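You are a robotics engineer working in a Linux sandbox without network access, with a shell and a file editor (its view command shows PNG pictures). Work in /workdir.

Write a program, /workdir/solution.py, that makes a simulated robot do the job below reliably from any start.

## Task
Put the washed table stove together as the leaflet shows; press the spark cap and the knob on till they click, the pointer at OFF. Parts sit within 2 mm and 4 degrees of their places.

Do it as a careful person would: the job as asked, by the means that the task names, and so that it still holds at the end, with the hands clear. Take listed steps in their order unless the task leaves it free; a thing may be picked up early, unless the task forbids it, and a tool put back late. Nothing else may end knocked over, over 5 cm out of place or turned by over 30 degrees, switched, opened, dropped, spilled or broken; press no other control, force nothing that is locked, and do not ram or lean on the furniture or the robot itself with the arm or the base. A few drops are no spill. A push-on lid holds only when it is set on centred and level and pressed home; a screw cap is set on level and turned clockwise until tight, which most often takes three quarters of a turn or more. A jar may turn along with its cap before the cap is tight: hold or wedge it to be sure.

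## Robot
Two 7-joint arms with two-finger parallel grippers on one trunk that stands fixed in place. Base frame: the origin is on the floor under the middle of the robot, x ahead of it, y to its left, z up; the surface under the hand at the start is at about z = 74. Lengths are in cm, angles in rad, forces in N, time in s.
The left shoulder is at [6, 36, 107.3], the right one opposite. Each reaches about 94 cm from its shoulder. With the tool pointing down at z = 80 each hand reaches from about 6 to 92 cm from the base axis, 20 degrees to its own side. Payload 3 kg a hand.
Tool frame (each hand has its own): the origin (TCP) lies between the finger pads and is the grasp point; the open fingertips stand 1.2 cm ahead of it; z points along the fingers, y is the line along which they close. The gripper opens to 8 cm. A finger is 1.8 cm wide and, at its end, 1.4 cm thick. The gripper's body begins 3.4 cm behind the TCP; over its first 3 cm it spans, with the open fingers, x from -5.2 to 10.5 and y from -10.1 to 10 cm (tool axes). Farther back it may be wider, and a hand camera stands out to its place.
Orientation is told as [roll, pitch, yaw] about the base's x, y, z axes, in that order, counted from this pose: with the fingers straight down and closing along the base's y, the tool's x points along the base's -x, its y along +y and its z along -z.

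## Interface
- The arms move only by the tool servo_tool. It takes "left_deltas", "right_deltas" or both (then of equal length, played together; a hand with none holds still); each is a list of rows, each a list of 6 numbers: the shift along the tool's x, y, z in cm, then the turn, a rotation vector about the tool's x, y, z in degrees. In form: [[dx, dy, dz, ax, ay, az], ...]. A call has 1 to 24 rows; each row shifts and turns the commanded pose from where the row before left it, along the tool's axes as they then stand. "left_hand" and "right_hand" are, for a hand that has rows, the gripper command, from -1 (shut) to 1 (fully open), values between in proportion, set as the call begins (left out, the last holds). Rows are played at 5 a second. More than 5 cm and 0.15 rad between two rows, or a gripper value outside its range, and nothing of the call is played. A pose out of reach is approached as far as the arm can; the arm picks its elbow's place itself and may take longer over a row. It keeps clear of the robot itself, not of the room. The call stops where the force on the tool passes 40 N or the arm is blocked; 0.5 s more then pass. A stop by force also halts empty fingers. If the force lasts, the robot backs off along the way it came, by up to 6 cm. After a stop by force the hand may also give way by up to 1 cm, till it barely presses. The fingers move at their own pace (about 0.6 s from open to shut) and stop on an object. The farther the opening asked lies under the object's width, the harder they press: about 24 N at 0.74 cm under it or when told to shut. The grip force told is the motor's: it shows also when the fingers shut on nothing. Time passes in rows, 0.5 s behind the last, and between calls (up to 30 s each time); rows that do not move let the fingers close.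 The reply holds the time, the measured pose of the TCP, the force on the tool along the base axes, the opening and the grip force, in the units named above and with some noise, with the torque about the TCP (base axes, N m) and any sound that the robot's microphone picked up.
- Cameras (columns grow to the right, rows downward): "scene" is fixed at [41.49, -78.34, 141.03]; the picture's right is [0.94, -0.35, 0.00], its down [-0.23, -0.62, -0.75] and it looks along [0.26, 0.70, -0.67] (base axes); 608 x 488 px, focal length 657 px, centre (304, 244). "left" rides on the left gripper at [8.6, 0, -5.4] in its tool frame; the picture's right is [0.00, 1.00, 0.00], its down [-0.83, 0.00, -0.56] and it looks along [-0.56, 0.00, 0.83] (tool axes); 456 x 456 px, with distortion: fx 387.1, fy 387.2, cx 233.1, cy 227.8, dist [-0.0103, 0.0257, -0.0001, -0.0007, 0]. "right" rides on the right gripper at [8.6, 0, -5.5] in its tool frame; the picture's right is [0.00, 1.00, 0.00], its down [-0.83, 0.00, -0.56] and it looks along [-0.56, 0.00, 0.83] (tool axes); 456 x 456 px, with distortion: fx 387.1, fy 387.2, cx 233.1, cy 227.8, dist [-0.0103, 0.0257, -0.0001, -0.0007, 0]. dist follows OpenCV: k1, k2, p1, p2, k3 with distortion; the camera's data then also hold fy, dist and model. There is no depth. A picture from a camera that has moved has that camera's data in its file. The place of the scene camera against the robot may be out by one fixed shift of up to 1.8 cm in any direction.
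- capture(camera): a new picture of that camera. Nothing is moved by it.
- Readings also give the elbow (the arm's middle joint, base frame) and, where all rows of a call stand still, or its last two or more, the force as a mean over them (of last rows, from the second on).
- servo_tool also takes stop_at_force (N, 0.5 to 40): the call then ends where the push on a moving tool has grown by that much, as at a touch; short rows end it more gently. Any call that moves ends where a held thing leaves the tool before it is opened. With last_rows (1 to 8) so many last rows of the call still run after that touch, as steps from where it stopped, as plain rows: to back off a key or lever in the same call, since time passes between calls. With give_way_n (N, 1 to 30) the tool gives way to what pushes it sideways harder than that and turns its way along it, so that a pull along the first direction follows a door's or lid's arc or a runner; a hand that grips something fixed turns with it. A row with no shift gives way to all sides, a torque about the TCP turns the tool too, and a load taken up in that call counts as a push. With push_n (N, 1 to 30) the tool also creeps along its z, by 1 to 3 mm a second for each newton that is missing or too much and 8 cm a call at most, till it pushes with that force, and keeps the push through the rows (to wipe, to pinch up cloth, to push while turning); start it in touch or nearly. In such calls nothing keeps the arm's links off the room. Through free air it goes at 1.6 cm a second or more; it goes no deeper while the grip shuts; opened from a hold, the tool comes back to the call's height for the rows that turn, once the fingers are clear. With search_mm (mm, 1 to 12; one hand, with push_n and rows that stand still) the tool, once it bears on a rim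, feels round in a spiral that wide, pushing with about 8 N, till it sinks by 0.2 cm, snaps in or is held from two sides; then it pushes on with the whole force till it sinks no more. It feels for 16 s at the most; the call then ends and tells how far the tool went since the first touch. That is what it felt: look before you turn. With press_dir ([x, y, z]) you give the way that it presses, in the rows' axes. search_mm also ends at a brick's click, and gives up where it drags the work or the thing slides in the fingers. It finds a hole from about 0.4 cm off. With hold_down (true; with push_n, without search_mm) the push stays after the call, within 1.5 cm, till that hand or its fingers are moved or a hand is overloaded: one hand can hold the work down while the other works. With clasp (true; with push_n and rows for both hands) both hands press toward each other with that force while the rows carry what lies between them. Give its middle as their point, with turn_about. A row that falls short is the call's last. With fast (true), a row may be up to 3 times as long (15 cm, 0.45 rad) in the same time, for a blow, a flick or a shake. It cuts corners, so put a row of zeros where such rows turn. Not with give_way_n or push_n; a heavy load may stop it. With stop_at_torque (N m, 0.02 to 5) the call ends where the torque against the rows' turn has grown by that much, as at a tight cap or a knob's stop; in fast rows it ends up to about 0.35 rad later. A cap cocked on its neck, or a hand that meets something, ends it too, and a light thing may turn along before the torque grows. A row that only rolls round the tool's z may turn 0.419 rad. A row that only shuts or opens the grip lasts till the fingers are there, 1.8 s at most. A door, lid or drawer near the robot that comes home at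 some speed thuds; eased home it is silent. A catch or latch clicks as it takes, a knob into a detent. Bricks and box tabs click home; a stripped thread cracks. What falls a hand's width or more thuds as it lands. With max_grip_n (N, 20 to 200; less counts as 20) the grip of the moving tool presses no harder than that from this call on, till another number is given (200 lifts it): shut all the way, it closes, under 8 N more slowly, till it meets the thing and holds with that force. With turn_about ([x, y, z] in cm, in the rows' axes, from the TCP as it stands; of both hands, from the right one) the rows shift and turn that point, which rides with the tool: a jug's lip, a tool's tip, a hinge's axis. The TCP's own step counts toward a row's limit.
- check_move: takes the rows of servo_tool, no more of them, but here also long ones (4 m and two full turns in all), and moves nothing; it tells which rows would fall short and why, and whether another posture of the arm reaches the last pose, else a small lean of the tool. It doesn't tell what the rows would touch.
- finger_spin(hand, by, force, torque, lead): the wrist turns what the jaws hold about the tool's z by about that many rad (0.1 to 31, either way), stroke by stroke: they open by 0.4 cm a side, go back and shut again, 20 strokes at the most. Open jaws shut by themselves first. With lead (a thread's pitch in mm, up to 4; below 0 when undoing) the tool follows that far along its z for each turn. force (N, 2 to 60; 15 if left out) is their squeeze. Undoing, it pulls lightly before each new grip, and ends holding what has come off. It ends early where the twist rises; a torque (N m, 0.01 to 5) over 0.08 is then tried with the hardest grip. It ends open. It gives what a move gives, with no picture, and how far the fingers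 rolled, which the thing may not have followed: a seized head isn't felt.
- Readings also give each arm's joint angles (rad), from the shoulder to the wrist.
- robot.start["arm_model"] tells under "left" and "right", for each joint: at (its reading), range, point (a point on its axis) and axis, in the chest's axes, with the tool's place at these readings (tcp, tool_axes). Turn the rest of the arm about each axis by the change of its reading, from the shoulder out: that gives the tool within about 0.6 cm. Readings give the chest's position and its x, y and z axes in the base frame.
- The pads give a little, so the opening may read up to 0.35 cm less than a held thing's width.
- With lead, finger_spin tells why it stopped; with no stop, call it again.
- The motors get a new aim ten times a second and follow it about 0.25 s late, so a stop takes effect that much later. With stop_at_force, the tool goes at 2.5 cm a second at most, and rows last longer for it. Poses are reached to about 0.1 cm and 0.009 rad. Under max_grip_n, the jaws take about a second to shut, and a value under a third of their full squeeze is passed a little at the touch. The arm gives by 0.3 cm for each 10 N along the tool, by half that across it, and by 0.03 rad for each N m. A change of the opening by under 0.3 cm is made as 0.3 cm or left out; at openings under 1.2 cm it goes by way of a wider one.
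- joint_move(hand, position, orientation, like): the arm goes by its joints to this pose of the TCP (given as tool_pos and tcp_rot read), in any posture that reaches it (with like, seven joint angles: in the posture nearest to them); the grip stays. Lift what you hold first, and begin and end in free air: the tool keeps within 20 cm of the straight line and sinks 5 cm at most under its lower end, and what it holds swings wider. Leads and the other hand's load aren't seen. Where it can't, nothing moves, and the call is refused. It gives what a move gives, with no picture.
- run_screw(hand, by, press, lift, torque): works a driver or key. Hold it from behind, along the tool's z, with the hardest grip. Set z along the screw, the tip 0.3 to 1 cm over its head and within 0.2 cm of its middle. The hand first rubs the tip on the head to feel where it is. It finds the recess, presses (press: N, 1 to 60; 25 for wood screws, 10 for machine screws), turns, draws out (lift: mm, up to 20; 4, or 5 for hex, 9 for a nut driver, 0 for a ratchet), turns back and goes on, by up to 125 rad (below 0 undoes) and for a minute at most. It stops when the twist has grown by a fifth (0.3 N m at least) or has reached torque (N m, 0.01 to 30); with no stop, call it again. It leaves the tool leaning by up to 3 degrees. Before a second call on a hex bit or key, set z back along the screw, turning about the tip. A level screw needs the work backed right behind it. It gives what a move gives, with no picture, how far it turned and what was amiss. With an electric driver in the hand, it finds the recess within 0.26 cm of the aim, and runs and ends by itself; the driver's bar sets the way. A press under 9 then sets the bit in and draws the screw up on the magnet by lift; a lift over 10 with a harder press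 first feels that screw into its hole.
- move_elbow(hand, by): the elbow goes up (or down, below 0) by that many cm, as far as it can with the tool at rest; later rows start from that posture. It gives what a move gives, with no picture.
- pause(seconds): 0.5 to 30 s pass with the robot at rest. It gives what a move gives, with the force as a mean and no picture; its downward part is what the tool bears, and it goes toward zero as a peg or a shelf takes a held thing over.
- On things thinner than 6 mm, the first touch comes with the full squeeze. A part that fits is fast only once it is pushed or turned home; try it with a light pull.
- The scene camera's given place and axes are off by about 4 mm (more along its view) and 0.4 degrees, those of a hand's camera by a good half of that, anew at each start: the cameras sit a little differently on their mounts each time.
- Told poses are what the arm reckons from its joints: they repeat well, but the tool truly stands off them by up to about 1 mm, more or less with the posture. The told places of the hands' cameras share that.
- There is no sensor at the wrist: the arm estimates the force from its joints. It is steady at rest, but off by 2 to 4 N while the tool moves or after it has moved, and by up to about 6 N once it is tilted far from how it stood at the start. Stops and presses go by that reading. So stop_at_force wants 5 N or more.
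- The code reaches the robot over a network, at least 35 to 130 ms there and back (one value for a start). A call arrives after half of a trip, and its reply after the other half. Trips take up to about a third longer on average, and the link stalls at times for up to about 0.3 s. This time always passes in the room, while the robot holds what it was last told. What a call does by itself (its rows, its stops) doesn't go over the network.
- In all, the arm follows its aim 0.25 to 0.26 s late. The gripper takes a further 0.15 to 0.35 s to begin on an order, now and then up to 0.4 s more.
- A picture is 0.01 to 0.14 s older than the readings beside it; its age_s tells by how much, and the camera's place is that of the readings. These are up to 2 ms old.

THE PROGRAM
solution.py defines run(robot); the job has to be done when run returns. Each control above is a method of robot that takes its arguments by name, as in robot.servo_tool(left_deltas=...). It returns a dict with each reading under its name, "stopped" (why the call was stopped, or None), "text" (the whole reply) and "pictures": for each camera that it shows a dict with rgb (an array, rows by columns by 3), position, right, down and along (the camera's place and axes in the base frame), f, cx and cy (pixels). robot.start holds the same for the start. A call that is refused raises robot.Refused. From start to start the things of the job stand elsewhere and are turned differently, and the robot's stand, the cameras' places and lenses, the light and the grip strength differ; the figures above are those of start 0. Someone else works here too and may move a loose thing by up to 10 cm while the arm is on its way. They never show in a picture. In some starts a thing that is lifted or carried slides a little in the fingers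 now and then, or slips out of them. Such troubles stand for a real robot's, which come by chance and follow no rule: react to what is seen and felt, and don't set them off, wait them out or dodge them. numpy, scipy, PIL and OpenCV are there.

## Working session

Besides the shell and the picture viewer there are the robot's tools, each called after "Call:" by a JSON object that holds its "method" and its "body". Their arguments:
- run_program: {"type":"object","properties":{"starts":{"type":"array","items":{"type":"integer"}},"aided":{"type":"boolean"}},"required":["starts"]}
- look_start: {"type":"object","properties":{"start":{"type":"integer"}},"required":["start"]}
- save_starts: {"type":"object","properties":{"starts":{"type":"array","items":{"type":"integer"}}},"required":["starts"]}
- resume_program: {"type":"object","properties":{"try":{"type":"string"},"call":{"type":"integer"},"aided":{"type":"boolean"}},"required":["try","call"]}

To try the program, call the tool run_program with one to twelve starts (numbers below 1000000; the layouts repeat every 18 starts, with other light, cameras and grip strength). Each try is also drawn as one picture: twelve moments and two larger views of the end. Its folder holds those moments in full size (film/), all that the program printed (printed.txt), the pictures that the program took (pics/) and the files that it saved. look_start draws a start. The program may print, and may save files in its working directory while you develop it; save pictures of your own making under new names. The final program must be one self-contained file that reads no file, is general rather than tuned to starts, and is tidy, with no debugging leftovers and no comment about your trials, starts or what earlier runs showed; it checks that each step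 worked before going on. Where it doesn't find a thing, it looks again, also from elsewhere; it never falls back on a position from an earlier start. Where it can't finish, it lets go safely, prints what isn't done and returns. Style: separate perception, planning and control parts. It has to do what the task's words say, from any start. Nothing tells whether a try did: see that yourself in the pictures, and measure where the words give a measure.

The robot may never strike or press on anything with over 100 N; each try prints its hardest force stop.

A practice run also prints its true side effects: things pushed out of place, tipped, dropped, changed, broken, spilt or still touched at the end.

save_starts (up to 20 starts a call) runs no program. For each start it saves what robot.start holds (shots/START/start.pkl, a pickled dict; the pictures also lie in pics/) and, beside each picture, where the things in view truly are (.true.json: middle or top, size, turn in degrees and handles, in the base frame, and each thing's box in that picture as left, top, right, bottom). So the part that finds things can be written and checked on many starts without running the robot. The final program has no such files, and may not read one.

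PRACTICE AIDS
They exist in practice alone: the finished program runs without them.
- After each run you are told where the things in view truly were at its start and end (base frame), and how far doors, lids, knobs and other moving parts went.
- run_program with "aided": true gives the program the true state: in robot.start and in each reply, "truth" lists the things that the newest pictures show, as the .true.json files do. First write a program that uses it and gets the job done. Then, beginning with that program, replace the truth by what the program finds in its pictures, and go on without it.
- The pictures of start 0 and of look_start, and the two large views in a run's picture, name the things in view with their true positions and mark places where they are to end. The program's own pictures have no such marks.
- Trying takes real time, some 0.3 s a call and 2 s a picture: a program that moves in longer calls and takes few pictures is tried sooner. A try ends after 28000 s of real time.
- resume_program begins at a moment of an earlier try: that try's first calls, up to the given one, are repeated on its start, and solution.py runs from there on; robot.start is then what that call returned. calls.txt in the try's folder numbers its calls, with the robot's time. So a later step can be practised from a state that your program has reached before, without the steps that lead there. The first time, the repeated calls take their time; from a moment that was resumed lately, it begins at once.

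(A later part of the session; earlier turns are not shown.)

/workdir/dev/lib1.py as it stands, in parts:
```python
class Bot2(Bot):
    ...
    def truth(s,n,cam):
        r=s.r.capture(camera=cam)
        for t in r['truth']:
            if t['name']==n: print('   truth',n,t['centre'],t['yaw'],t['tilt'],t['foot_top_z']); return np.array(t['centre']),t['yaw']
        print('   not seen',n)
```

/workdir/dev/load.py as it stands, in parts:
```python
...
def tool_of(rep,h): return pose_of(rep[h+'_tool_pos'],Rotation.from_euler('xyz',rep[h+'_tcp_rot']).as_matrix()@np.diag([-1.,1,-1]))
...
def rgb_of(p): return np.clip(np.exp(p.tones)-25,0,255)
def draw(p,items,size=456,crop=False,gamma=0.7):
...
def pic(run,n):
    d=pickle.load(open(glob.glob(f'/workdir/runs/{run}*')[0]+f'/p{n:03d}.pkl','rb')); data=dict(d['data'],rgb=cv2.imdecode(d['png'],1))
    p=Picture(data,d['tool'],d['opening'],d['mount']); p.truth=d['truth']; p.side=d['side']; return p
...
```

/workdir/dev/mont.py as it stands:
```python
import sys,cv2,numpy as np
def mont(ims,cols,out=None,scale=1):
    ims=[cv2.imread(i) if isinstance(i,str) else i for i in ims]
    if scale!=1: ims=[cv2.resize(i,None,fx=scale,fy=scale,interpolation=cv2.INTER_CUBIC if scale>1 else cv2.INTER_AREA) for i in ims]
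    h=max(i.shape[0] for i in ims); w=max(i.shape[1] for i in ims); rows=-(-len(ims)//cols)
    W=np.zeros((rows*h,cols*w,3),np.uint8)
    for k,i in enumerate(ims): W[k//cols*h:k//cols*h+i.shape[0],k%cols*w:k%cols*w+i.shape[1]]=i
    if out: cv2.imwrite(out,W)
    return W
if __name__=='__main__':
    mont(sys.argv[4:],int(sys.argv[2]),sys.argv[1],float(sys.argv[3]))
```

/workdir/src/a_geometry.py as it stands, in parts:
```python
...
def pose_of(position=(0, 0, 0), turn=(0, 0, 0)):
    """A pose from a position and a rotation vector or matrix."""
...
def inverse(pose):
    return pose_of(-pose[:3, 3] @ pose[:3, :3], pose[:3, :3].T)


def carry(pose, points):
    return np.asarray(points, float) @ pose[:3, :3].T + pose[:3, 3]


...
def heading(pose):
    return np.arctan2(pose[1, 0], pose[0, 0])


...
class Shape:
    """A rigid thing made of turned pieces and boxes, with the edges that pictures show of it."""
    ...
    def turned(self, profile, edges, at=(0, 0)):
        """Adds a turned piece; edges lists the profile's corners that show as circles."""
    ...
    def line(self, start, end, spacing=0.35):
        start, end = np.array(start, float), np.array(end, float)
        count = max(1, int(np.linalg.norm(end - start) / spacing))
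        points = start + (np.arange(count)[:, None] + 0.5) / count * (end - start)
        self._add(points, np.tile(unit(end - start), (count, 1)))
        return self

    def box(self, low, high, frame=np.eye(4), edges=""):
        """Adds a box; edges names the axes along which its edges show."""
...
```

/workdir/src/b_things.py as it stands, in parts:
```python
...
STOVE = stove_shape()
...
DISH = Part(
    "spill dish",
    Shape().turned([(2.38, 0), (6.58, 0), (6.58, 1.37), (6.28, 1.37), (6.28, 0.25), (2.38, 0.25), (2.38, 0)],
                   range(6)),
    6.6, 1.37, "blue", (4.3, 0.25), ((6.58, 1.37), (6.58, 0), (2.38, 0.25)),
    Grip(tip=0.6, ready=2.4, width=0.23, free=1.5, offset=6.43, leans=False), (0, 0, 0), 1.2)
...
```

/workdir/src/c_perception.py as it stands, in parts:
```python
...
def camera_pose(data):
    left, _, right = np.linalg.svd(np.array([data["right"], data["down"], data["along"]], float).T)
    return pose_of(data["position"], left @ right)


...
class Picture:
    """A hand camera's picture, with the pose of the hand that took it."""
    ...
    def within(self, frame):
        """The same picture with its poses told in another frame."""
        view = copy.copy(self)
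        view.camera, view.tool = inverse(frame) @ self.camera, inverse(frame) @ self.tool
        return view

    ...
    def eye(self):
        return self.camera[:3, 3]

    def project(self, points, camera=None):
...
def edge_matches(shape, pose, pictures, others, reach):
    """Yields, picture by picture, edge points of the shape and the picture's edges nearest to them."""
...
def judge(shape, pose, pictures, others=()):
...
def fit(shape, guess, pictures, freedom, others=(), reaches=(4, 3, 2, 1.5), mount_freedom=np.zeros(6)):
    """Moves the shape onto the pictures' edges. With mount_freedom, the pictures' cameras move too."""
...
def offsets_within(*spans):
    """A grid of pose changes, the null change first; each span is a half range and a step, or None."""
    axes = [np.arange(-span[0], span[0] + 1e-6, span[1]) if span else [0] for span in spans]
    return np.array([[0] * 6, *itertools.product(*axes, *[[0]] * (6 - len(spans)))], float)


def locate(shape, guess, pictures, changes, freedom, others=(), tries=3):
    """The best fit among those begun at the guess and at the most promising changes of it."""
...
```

Call:
{"method": "run_program", "body": {"starts": [1], "aided": true}}

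```text
start 1: the program ran to its end; ended at 471 s after 300 calls; force stops 0; side effects: none; picture: runs/011_start1/film.png
truly, at the start (base frame, cm): blue spill dish middle [65.4, -9.4, 74.7], turned -96.0 degrees; burner body middle [46.2, -7.7, 75.4], turned -87.0 degrees; small brass crown middle [45.1, 25.3, 75.0], turned -92.0 degrees; small flame disc middle [59.5, 47.1, 74.6], turned 96.0 degrees; large brass crown middle [47.5, -27.9, 74.7], turned -67.0 degrees; black flame ring middle [50.6, 36.5, 74.5], turned -34.0 degrees; pan support middle [73.9, 36.3, 77.0], turned 9.0 degrees; chrome bezel middle [48.2, -18.1, 74.3], turned 88.0 degrees; stove knob middle [67.9, -22.8, 75.1], turned 119.0 degrees; red spark cap middle [51.4, 25.4, 74.8], turned -157.0 degrees; table stove middle [58.5, 11.0, 77.5], turned -90.0 degrees; steel katori bowl middle [37.8, -43.5, 75.4], turned 90.0 degrees; press handle middle [49.8, 59.3, 74.8], turned -180.0 degrees; stove leaflet middle [81.9, 0.5, 88.7], turned -90.0 degrees
truly, at the end (base frame, cm): blue spill dish middle [60.9, 11.0, 79.7], turned -98.0 degrees; burner body middle [61.1, 11.0, 80.5], turned -103.0 degrees; small flame disc middle [61.2, 11.1, 83.0], turned 97.0 degrees; large brass crown middle [61.0, 11.0, 81.4], turned -54.0 degrees; black flame ring middle [61.1, 11.0, 82.1], turned -34.0 degrees; pan support middle [60.9, 11.0, 82.0], turned 0.0 degrees; chrome bezel middle [49.2, 5.8, 79.3], turned 127.0 degrees; stove knob middle [49.2, 5.8, 80.9], turned -82.0 degrees; red spark cap middle [49.0, 16.8, 80.1], turned -112.0 degrees; steel katori bowl middle [37.8, -43.5, 75.4], turned 90.0 degrees; steel katori bowl middle [37.8, -54.5, 75.4], turned 90.0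 degrees; coconut cham-cham middle [51.8, -47.2, 75.5], turned -180.0 degrees; coconut cham-cham middle [51.8, -52.7, 75.5], turned -180.0 degrees; sweets plate middle [51.8, -50.0, 74.8], turned 90.0 degrees; steel noodle bowl middle [36.8, 60.3, 75.4], turned -90.0 degrees; press handle middle [49.8, 59.3, 74.8], turned -180.0 degrees
 ] 0.699 130 slid [0.072 0.048 1.286] [-0.002  0.008  0.   ] 0.718
[346s p47] held bezel [0.043 0.034 1.314] [ 0.001 -0.    -0.   ] 0.785 129 slid [0.033 0.033 1.321] [ 0.001 -0.001 -0.   ] 0.783
[346s p47] stove [ 0.008 -0.1   -0.003] 0.002 0.695 151
[351s p47]   reply right [49.19  5.82 80.4 ] [-0.9, -1.5, 3.8] 5.0 stopped in row 2 (right hand): the force on the tool changed by as much as was asked; the commanded pose now l []
[351s p47] set bezel True [-0.066 -0.015  0.102] [ 0.001 -0.005 -0.   ]
[354s p48] seated bezel [0.006 0.055 0.008] 0.644 154 perched [-0.057  0.001  0.136] 0.002 0.754
[354s p48] plan spark cap left (array([0., 0., 0.]), np.float64(-1.5707963267948968))
[369s p49] standing spark cap [51.394 25.42  74.075] 0.776 97
[378s p49] grip spark cap [ 0.006  0.05  -0.005] 2.06
[379s p50] held spark cap [-0.107  0.035  1.789] [-0.001 -0.    -0.   ] 0.854 54 slid [-0.103  0.035  1.787] [-0.001  0.    -0.   ] 0.855
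[382s p51] held spark cap [-0.097  0.041  1.781] [-0.002 -0.001 -0.   ] 0.897 54 slid [-0.088  0.043  1.773] [-0.003 -0.001  0.   ] 0.897
[382s p51] stove [-0.047  0.014 -0.013] -0.0 0.718 203
[389s p51] set spark cap True [ 0.035 -0.016  0.002] [ 0.003  0.005 -0.003]
[393s p52] seated spark cap [ 0.046  0.05  -0.001] 0.85 100 perched [ 0.065  0.04  -0.032] 0.005 0.864
[406s p52]   reply left [49.04 16.85 82.12] [-6.1, 3.6, 22.2] 0.0  ['heard: snap']
[406s p52] push 22 [ 0.013 -0.071 -0.116] True
[407s p53] seated spark cap [ 0.027  0.012 -0.003] 0.836 98 perched [ 0.087  0.01  -0.077] 0.001 0.852
[407s p53] plan knob right (array([0., 0., 0.]), np.float64(-1.8774229521677985))
[421s p54] standing knob [ 67.94  -22.679  73.956] 0.625 82
[430s p54] grip knob [ 0.02   0.009 -0.016] 3.84
[431s p55] held knob [-0.073 -0.026  1.881] [-0.002 -0.001  0.   ] 0.128 38 slid [-0.244  0.031  1.757] [ 0.005 -0.083 -0.   ] 0.641
[438s p56] held knob [-0.184  0.053  1.764] [-0.001  0.008  0.   ] 0.53 37 slid [-0.148  0.027  1.782] [0.008 0.038 0.   ] 0.649
[438s p56] stove [-0.015  0.009  0.001] -0.0 0.637 161
[445s p56] set knob True [ 0.019 -0.004  0.14 ] [ 0.003  0.001 -0.003]
[449s p57] seated knob [ 0.134  0.136 -0.001] 0.495 84 perched [-0.042 -0.029  0.201] 0.073 0.677
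[460s p57] push 22 [ 0.093  0.023 -0.046] False
[462s p57]   reply right [49.27  5.58 83.16] [-10.6, -7.7, 30.4] 0.0  ['heard: snap']
[462s p57] push 30 [ 0.083  0.003 -0.146] True
[464s p58] seated knob [0.02  0.02  0.002] 0.544 76 perched [-0.092  0.035  0.106] 0.052 0.658
```

```bash
cd /workdir; cut -c1-230 runs/011_start1/printed.txt | head -80
```

```text
[21s p6] calibrated left [61.004 11.048 79.071] [0.002 0.001 0.   ] 0.733 [-0.036 -0.038  0.023] [ 0.005 -0.001 -0.003] 5
[50s p13] calibrated right [61.008 10.973 78.959] [-0.     0.001 -0.008] 0.748 [ 0.19  -0.094 -0.124] [-0.    -0.006  0.007] 5
[58s p15] leaflet [75.603  0.35  73.948] -0.018 0.572
[58s p15] plan spill dish right (array([0., 0., 0.]), np.float64(5.551115123125783e-17))
[70s p16] standing spill dish [65.468 -9.329 74.022] 0.857 181
[79s p16] grip spill dish [ 0.012 -0.061  0.038] 0.22
[81s p17] held spill dish [-0.073  6.448  1.814] [ 0.015 -0.012  0.   ] 0.509 79 slid [-0.164  6.469  1.825] [-0.002 -0.001 -0.   ] 0.878
[84s p18] held spill dish [-0.162  6.462  1.842] [0.003 0.001 0.   ] 0.871 80 slid [-0.174  6.466  1.855] [ 0.004 -0.001  0.   ] 0.883
[84s p18] stove [-0.095  0.259 -0.001] 0.0 0.297 103
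[89s p18] set spill dish True [0.008 0.075 0.068] [-0.001 -0.003  0.001]
[92s p19] seated spill dish [0.012 0.052 0.008] 0.819 162 perched [-0.018  0.053  0.053] 0.002 0.826
[92s p19] plan burner body right (array([0., 0., 0.]), np.float64(0.5235987755982987))
[98s p20] standing burner body [46.148 -7.67  74.004] 0.881 433
[107s p20] grip burner body [ 0.042 -0.05  -0.084] 2.54
[108s p21] held burner body [-0.006  0.034  3.314] [-0.003  0.003 -0.   ] 0.862 261 slid [-0.006  0.035  3.313] [-0.003  0.003  0.   ] 0.862
[112s p22] held burner body [-0.002  0.033  3.314] [0.    0.001 0.   ] 0.849 261 slid [-0.002  0.033  3.314] [ 0.     0.001 -0.   ] 0.849
[112s p22] stove [-0.012  0.043  0.012] -0.001 0.572 261
[119s p22] set burner body True [ 0.022 -0.01   0.034] [ 0.006 -0.005  0.008]
[122s p23] seated burner body [0.043 0.011 0.019] 0.861 438 perched [0.019 0.008 0.054] 0.001 0.871
[122s p23] plan small crown left (array([0., 0., 0.]), np.float64(-1.3089969389957474))
[139s p24] standing small crown [46.393 24.173 74.072] 0.083 153
[139s p24] plan small crown left (array([0., 0., 0.]), np.float64(-1.3089969389957479))
[141s p25] standing small crown [49.426 29.212 74.052] 0.823 154
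[149s p25] grip small crown [-0.046  0.038  0.038] 3.18
[150s p26] held small crown [-0.091  0.028  2.072] [ 0.001 -0.001  0.   ] 0.786 113 slid [-0.078  0.029  2.064] [0. 0. 0.] 0.791
[154s p27] held small crown [-0.064  0.032  2.062] [-0.002  0.003 -0.   ] 0.828 112 slid [-0.042  0.032  2.049] [-0.002  0.005  0.   ] 0.833
[154s p27] stove [-0.041 -0.053  0.011] 0.003 0.816 273
[161s p27] set small crown True [ 0.046 -0.002  0.017] [-0.    -0.004 -0.004]
[165s p28] seated small crown [ 0.024 -0.037 -0.001] 0.82 153 perched [ 0.04  -0.042 -0.016] 0.004 0.819
[165s p28] plan flame disc left (array([0., 0., 0.]), np.float64(2.220446049250313e-16))
[172s p29] standing flame disc [59.47  47.101 74.044] 0.967 65
[181s p29] grip flame disc [-0.01   0.019 -0.024] 3.65
[182s p30] held flame disc [-0.1    0.036  1.453] [-0.002  0.002 -0.   ] 0.96 45 slid [-0.059  0.037  1.425] [-0.003  0.007 -0.   ] 0.962
[187s p31] held flame disc [-0.088  0.036  1.446] [ 0.001  0.001 -0.   ] 0.877 45 slid [-0.075  0.036  1.437] [ 0.001  0.002 -0.   ] 0.878
[187s p31] stove [-0.019  0.001  0.013] 0.004 0.816 294
[193s p31] set flame disc True [0.012 0.007 0.   ] [-0.003  0.001 -0.008]
[196s p32] seated flame disc [0.    0.021 0.002] 0.856 66 perched [-0.005  0.019  0.021] 0.006 0.874
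[196s p32] plan large crown right (array([0., 0., 0.]), np.float64(1.1102230246251565e-16))
[209s p33] standing large crown [ 47.615 -27.823  74.017] 0.486 216
[220s p33] grip large crown [-0.015  0.053  0.003] 2.93
[221s p34] held large crown [0.093 0.039 2.178] [-0.001  0.004  0.   ] 0.856 159 slid [0.096 0.039 2.176] [-0.001  0.005  0.   ] 0.857
[226s p35] held large crown [0.101 0.046 2.17 ] [-0.003  0.002 -0.   ] 0.816 159 slid [0.102 0.046 2.169] [-0.003  0.002 -0.   ] 0.817
[226s p35] stove [0.035 0.051 0.005] 0.0 0.563 197
[230s p35] set large crown True [-0.032  0.025 -0.037] [ 0.002  0.001 -0.003]
[233s p36] seated large crown [-0.003 -0.054  0.008] 0.834 201 perched [-0.032 -0.057  0.065] 0.004 0.83
[233s p36] plan flame ring left (array([0., 0., 0.]), np.float64(-1.1102230246251565e-16))
[248s p37] standing flame ring [50.631 36.578 74.023] 0.855 202
[261s p37] grip flame ring [-0.021  0.012  0.017] 1.93
[263s p38] held flame ring [-0.063  0.038  1.902] [ 0.     0.002 -0.   ] 0.925 143 slid [-0.064  0.038  1.901] [ 0.     0.001 -0.   ] 0.926
[267s p39] held flame ring [-0.062  0.039  1.9  ] [-0. -0.  0.] 0.85 143 slid [-0.062  0.039  1.9  ] [-0. -0.  0.] 0.852
[267s p39] stove [0.029 0.015 0.01 ] -0.004 0.813 189
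[274s p39] set flame ring True [-0.003 -0.045  0.026] [ 0.002 -0.005  0.002]
[277s p40] seated flame ring [ 0.092  0.001 -0.01 ] 0.593 214 perched [ 0.127  0.018 -0.117] 0.004 0.748
[277s p40] plan pan support left (array([0., 0., 0.]), np.float64(-0.6280626047263209))
[284s p41] standing pan support [73.858 36.402 74.019] 0.762 411
[296s p41] grip pan support [ 0.002 -0.002 -0.079] 3.61
[297s p42] held pan support [-0.124  0.027  5.946] [-0.003  0.001  0.001] 0.819 215 slid [-0.121  0.028  5.938] [-0.003  0.002  0.001] 0.829
[302s p43] held pan support [-0.117  0.032  5.934] [ 0.001  0.002 -0.   ] 0.841 217 slid [-0.117  0.032  5.933] [ 0.001  0.002 -0.   ] 0.841
[302s p43] stove [0.048 0.045 0.017] -0.002 0.806 207
[310s p43] set pan support True [-0.034 -0.039  0.014] [-0.006 -0.001 -0.001]
[313s p44] seated pan support [-0.106  0.012 -0.021] 0.805 434 perched [-0.104  0.01  -0.032] 0.001 0.801
[313s p44] plan bezel right (array([0., 0., 0.]), np.float64(0.0))
[334s p45] standing bezel [ 48.256 -18.071  74.057] 0.735 167
[341s p45] grip bezel [0.054 0.041 0.003] 5.05
[342s p46] held bezel [0.032 0.049 1.316] [-0.002  0.003 -0.   ] 0.699 130 slid [0.072 0.048 1.286] [-0.002  0.008  0.   ] 0.718
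[346s p47] held bezel [0.043 0.034 1.314] [ 0.001 -0.    -0.   ] 0.785 129 slid [0.033 0.033 1.321] [ 0.001 -0.001 -0.   ] 0.783
[346s p47] stove [ 0.008 -0.1   -0.003] 0.002 0.695 151
[351s p47]   reply right [49.19  5.82 80.4 ] [-0.9, -1.5, 3.8] 5.0 stopped in row 2 (right hand): the force on the tool changed by as much as was asked; the commanded pose now l []
[351s p47] set bezel True [-0.066 -0.015  0.102] [ 0.001 -0.005 -0.   ]
[354s p48] seated bezel [0.006 0.055 0.008] 0.644 154 perched [-0.057  0.001  0.136] 0.002 0.754
[354s p48] plan spark cap left (array([0., 0., 0.]), np.float64(-1.5707963267948968))
[369s p49] standing spark cap [51.394 25.42  74.075] 0.776 97
[378s p49] grip spark cap [ 0.006  0.05  -0.005] 2.06
[379s p50] held spark cap [-0.107  0.035  1.789] [-0.001 -0.    -0.   ] 0.854 54 slid [-0.103  0.035  1.787] [-0.001  0.    -0.   ] 0.855
[382s p51] held spark cap [-0.097  0.041  1.781] [-0.002 -0.001 -0.   ] 0.897 54 slid [-0.088  0.043  1.773] [-0.003 -0.001  0.   ] 0.897
[382s p51] stove [-0.047  0.014 -0.013] -0.0 0.718 203
[389s p51] set spark cap True [ 0.035 -0.016  0.002] [ 0.003  0.005 -0.003]
[393s p52] seated spark cap [ 0.046  0.05  -0.001] 0.85 100 perched [ 0.065  0.04  -0.032] 0.005 0.864
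[406s p52]   reply left [49.04 16.85 82.12] [-6.1, 3.6, 22.2] 0.0  ['heard: snap']
[406s p52] push 22 [ 0.013 -0.071 -0.116] True
```

View /workdir/runs/011_start1/film.png

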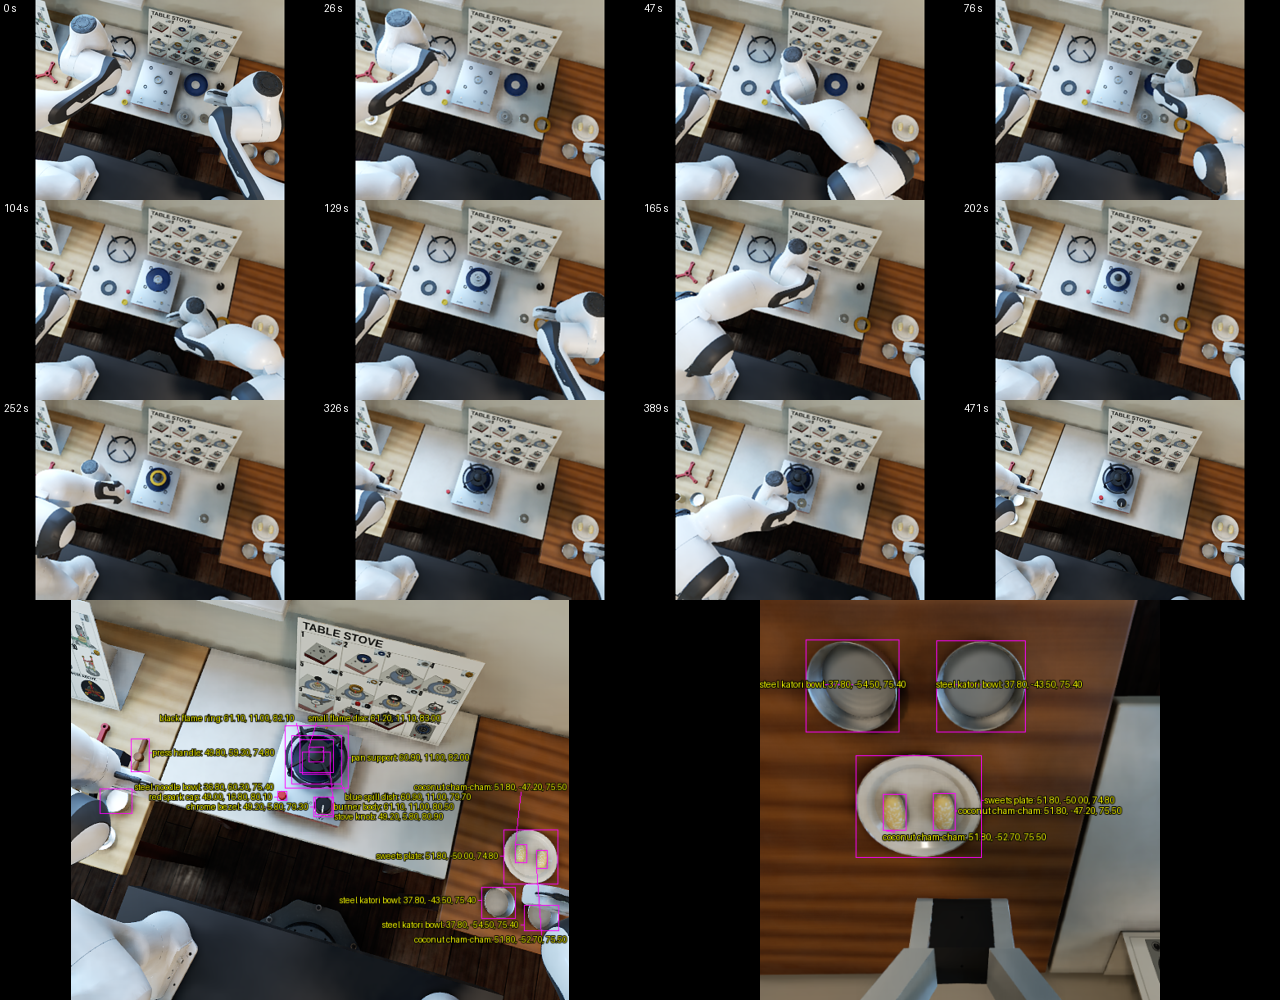

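```bash
cd /workdir/dev; cat > u3.py <<'E'
from load import *
ims=[]
def crop(p,P,half,size=400,g=0.5):
    c=p.project(np.array(P,float)); s=size/(2*half); im=(255*(rgb_of(p)/255.)**g).astype(np.uint8)[:,:,::-1]
    return cv2.warpAffine(im,np.array([[-s,0,size/2+s*c[0]],[0,-s,size/2+s*c[1]]]),(size,size),flags=cv2.INTER_CUBIC)
p=pic('011',54); ims.append(crop(p,(67.9,-22.7,75),65))
for n in(55,56): p=pic('011',n); ims.append(crop(p,carry(p.tool,(0,0,0.6)),95))
p=pic('011',58); ims.append(crop(p,(49.2,5.8,81),75))
p=pic('011',48); ims.append(crop(p,(49.2,5.8,79.5),75))
p=pic('011',45); ims.append(crop(p,(48.2,-18.1,74.3),85))
st=pose_of((61.008,10.973,78.959),(0,0.001,-0.008))
ims.append(draw(pic('011',18),[(STOVE,st)],400)); ims.append(draw(pic('011',22),[(STOVE,st)],400))
for n in range(9,14): ims.append(draw(pic('011',n),[(STOVE,st)],400)) if n<13 else 0
mont(ims,4,'m1.png')
E
python3 u3.py
```

```text
(no output)
```

View /workdir/dev/m1.png

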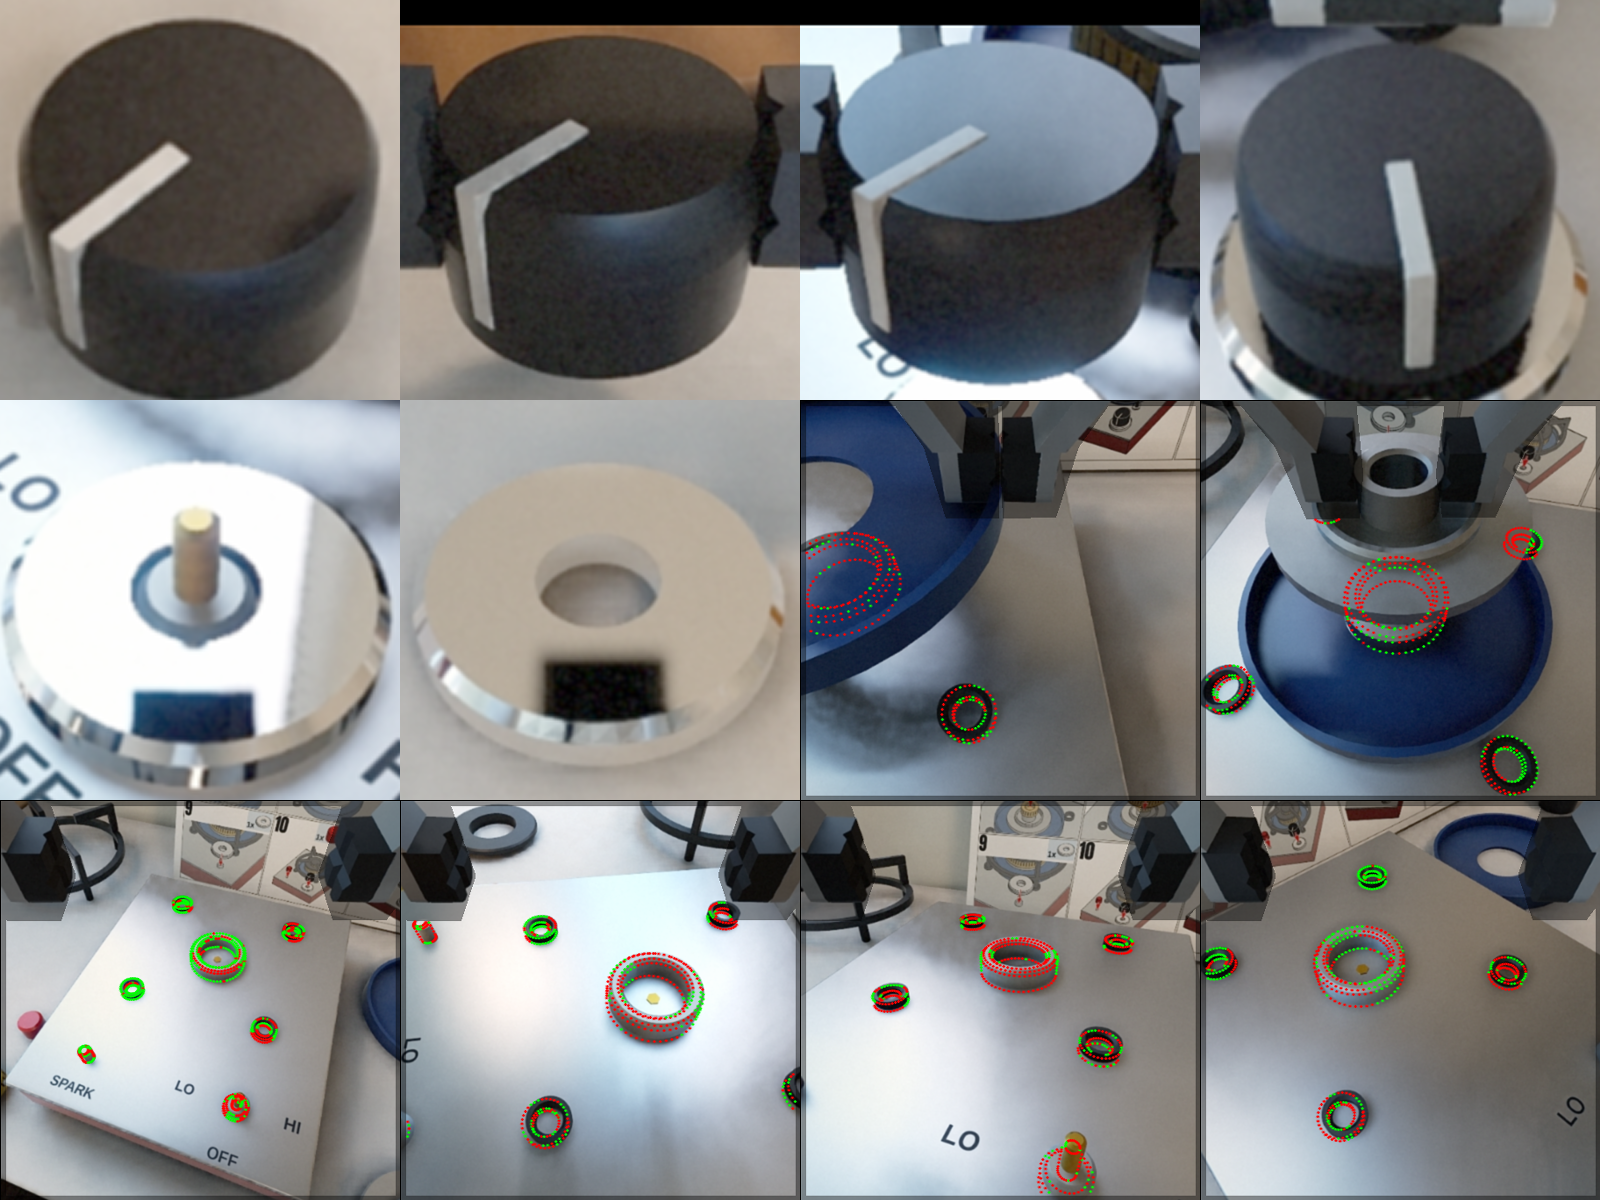

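```bash
cd /workdir/dev; cat >> load.py <<'E'
_cal=pickle.load(open('/workdir/dev/cal0.pkl','rb'))
_st0=pickle.load(open('/workdir/shots/0/start.pkl','rb'))
def oldpic(path,h,opening=8):
    d=pickle.load(open('/workdir/runs/'+path+'.pkl','rb'))['pic']; m=inverse(tool_of(_st0,h))@camera_pose(_st0['pictures'][h])
    c=np.array([_cal[h[0]+str(i)] for i in range(6)])
    return Picture(d,camera_pose(d)@inverse(m),opening,pose_of(c[:3],c[3:]))
def refine_shape(make,params,groups,steps=(0.03,0.015,0.007),sweeps=3,sig=0.5):
    """groups: list of [pose, pictures, freedom, others]; coordinate ascent on the mean edge strength along the model"""
    for g in groups:
        for p in g[1]:
            if not hasattr(p,'G'):
                t=cv2.GaussianBlur(np.sqrt(np.exp(p.tones)),(0,0),sig); p.G=(cv2.Scharr(t,-1,1,0,scale=1/16),cv2.Scharr(t,-1,0,1,scale=1/16))
    def cost(q):
        sh=make(q); tot=0; n=0
        for pose,pics,fr,oth in groups:
            for _,pts,px,nm,off,cl in edge_matches(sh,pose,pics,oth,2.5):
                tot+=(cl/(1+(off/0.7)**2)).sum(); n+=len(cl)
        return tot/n
    for st in steps:
        for it in range(sweeps):
            for g in groups: g[0]=fit(make(params),g[0],g[1],g[2],g[3],(3,2,1.5)).pose
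            best=cost(params)
            for k in params:
                for d in(-1,1):
                    q=dict(params); q[k]+=d*st; c=cost(q)
                    if c>best: best,params=c,q; break
    print({k:round(v,3) for k,v in params.items()},round(best,3)); return params
E
cat > u4.py <<'E'
from load import *
def make(p):
    s=Shape().turned([(p['R'],0),(p['R'],p['h']),(p['r'],p['H']),(0,p['H'])],[0,2]); 
    return s.box((p['a'],-p['w'],p['z0']),(p['b'],p['w'],p['z1']),edges='xz')
P=dict(R=2.0,h=1.85,r=1.78,H=2.13,a=0.15,b=2.03,w=0.15,z0=0.5,z1=2.2)
F=np.array([.3,.3,.003,.001,.001,.2]); FL=np.array([.2,.2,.05,.005,.005,.2]); Y=lambda d:(0,0,np.radians(d-90))
G=[[pose_of((83.715,-39.48,74),Y(99)),[oldpic('003_start0/'+n,'right') for n in('bezel_a','bezel_b','knob_a','knob_b')],F,()],
   [pose_of((83.715,-39.48,74),Y(99)),[oldpic('007_start0/kb0','right',6)],F,()],
   [pose_of((83.715,-39.48,74),Y(99)),[oldpic('007_start0/kb1','right',3.9)],F,()],
   [pose_of((59.2,-9.22,79.8),Y(-90)),[oldpic('007_start0/kb5','right',8)],F,()],
   [pose_of((67.92,-22.72,73.98),Y(119)),[pic('011',54)],F,()],
   [pose_of((49.2,5.8,79.78),Y(-82)),[pic('011',58)],F,()]]
for n in(55,56):
    p=pic('011',n); G.append([pose_of(carry(p.tool,(-0.08,0.03,1.88)),(0,0,np.radians(29 if n==55 else 188))),[p],FL,()])
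for g in G: g[0]=locate(make(P),g[0],g[1],offsets_within((0.3,0.1),(0.3,0.1),None,None,None,(0.2,0.04)),g[2]).pose
P=refine_shape(make,P,G,steps=(0.04,0.02,0.01))
for g in G: print(g[0][:3,3],np.degrees(heading(g[0])).round(1)+90,judge(make(P),g[0],g[1]).backing.round(2))
mont([draw(g[1][-1],[(make(P),g[0])],400,True,0.5) for g in G],4,'m1.png')
E
python3 u4.py
```

```text
{'R': 2.0, 'h': 1.64, 'r': 1.79, 'H': 2.14, 'a': 0.1, 'b': 2.03, 'w': 0.17, 'z0': 0.56, 'z1': 2.18} 0.658
[ 83.72 -39.51  73.99] 98.4 0.69
[ 83.75 -39.52  74.  ] 98.9 0.74
[ 83.7  -39.48  74.01] 98.8 0.78
[59.16 -9.24 79.8 ] 269.8 0.86
[ 67.94 -22.67  73.98] 120.0 0.77
[49.23  5.86 79.78] -82.19999999999999 0.7
[ 68.   -22.72  76.58] 120.4 0.81
[49.19  5.81 84.36] 268.2 0.62
```

View /workdir/dev/m1.png

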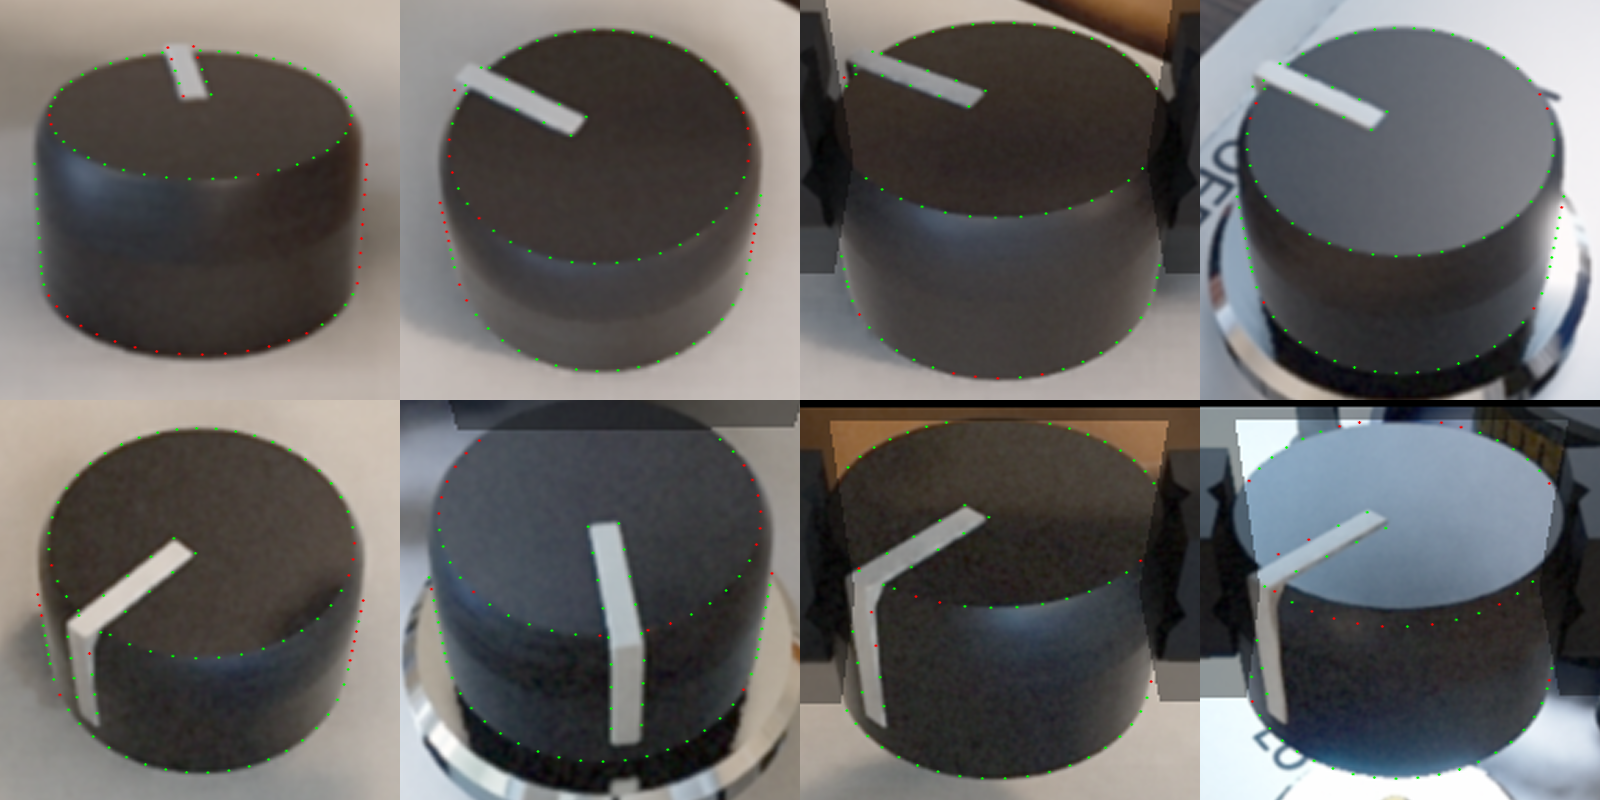

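```bash
cd /workdir/dev; cat > u4.py <<'E'
from load import *
def make(p):
    s=Shape().turned([(p['R'],0),(p['R2'],p['h']),(p['r'],p['H']),(0,p['H'])],[0,2]); 
    s.box((p['a'],-p['w'],p['z0']),(p['b'],p['w'],p['z1']))
    for y in(-p['w'],p['w']):
        s.line((p['a'],y,p['z1']),(p['b'],y,p['z1']),0.15); s.line((p['b'],y,p['z0']),(p['b'],y,p['z1']),0.15)
    return s
P=dict(R=2.0,R2=1.93,h=1.9,r=1.79,H=2.14,a=0.1,b=2.03,w=0.17,z0=0.56,z1=2.18)
F=np.array([.3,.3,.003,.001,.001,.2]); FL=np.array([.2,.2,.1,.05,.05,.2]); Y=lambda d:(0,0,np.radians(d-90))
G=[[pose_of((83.715,-39.48,74),Y(99)),[oldpic('003_start0/'+n,'right') for n in('bezel_a','bezel_b','knob_a','knob_b')],F,()],
   [pose_of((83.715,-39.48,74),Y(99)),[oldpic('007_start0/kb0','right',6)],F,()],
   [pose_of((83.715,-39.48,74),Y(99)),[oldpic('007_start0/kb1','right',3.9)],F,()],
   [pose_of((59.2,-9.22,79.8),Y(-90)),[oldpic('007_start0/kb5','right',8)],F,()],
   [pose_of((67.92,-22.72,73.98),Y(119)),[pic('011',54)],F,()],
   [pose_of((49.2,5.8,79.78),Y(-82)),[pic('011',58)],F,()]]
for g in G: g[0]=locate(make(P),g[0],g[1],offsets_within((0.3,0.1),(0.3,0.1),None,None,None,(0.2,0.04)),g[2]).pose
P=refine_shape(make,P,G,steps=(0.02,0.01))
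G=[]
for n in(55,56):
    p=pic('011',n); G.append([pose_of(carry(p.tool,(-0.08,0.03,1.88)),(0,0,np.radians(29 if n==55 else 184))),[p],FL,()])
G.append([pose_of((49.2,5.8,79.9),Y(-86)),[pic('011',57)],FL,()]); G.append([pose_of((49.2,5.8,79.8),Y(-86)),[pic('011',58)],FL,()])
for g in G:
    g[0]=locate(make(P),g[0],g[1],offsets_within((0.3,0.1),(0.2,0.1),(0.2,0.1),(0.06,0.06),(0.12,0.06),(0.2,0.04)),g[2],tries=6).pose
    print(g[0][:3,3],g[0][:3,2],np.degrees(heading(g[0])).round(1)+90,judge(make(P),g[0],g[1]).backing.round(2),g[1][0].truth['stove knob'])
mont([draw(g[1][-1],[(make(P),g[0])],400,True,0.5) for g in G],4,'m1.png')
# the dish picture
p=pic('011',18); st=pose_of((61.008,10.973,78.959),(0,0.001,-0.008)); ih=p.tool@pose_of((-0.162,6.462,1.842),(0,np.pi,0))
v=p.within(st); oth=[(DISH.shape,inverse(st)@ih)]
print(judge(STOVE,np.eye(4),[v],oth)); print(fit(STOVE,np.eye(4),[v],np.array([0.05,0.05,0.01,0,0,0.002]),oth))
E
python3 u4.py
```

```text
{'R': 2.01, 'R2': 1.95, 'h': 1.94, 'r': 1.79, 'H': 2.15, 'a': 0.15, 'b': 1.99, 'w': 0.17, 'z0': 0.52, 'z1': 2.18} 0.719
[ 67.99 -22.77  76.54] [-0. -0.  1.] 119.0 0.84 {'name': 'stove knob', 'centre': [67.9, -22.8, 77.6], 'size': [4.0, 4.0, 2.2], 'yaw': 119.0, 'tilt': 0, 'foot_top_z': [76.5, 78.7]}
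[49.11  5.71 84.43] [0.06 0.07 1.  ] -83.69999999999999 0.83 {'name': 'stove knob', 'centre': [49.2, 5.8, 85.4], 'size': [4.0, 4.0, 2.2], 'yaw': -83.0, 'tilt': 5, 'foot_top_z': [84.1, 86.8]}
[49.17  5.81 79.95] [-0. -0.  1.] -82.6 0.89 {'name': 'stove knob', 'centre': [49.2, 5.8, 81.0], 'size': [4.0, 4.0, 2.2], 'yaw': -82.0, 'tilt': 0, 'foot_top_z': [79.9, 82.1]}
[49.22  5.86 79.82] [-0.01  0.    1.  ] -82.19999999999999 0.83 {'name': 'stove knob', 'centre': [49.2, 5.8, 80.9], 'size': [4.0, 4.0, 2.2], 'yaw': -82.0, 'tilt': 0, 'foot_top_z': [79.8, 82.0]}
Fit(pose=array([[1., 0., 0., 0.],
       [0., 1., 0., 0.],
       [0., 0., 1., 0.],
       [0., 0., 0., 1.]]), backing=np.float64(0.26312241121553265), count=101)
Fit(pose=array([[ 1.  ,  0.  ,  0.  , -0.01],
       [-0.  ,  1.  ,  0.  ,  0.02],
       [ 0.  ,  0.  ,  1.  , -0.  ],
       [ 0.  ,  0.  ,  0.  ,  1.  ]]), backing=np.float64(0.27498332957708854), count=101)
```

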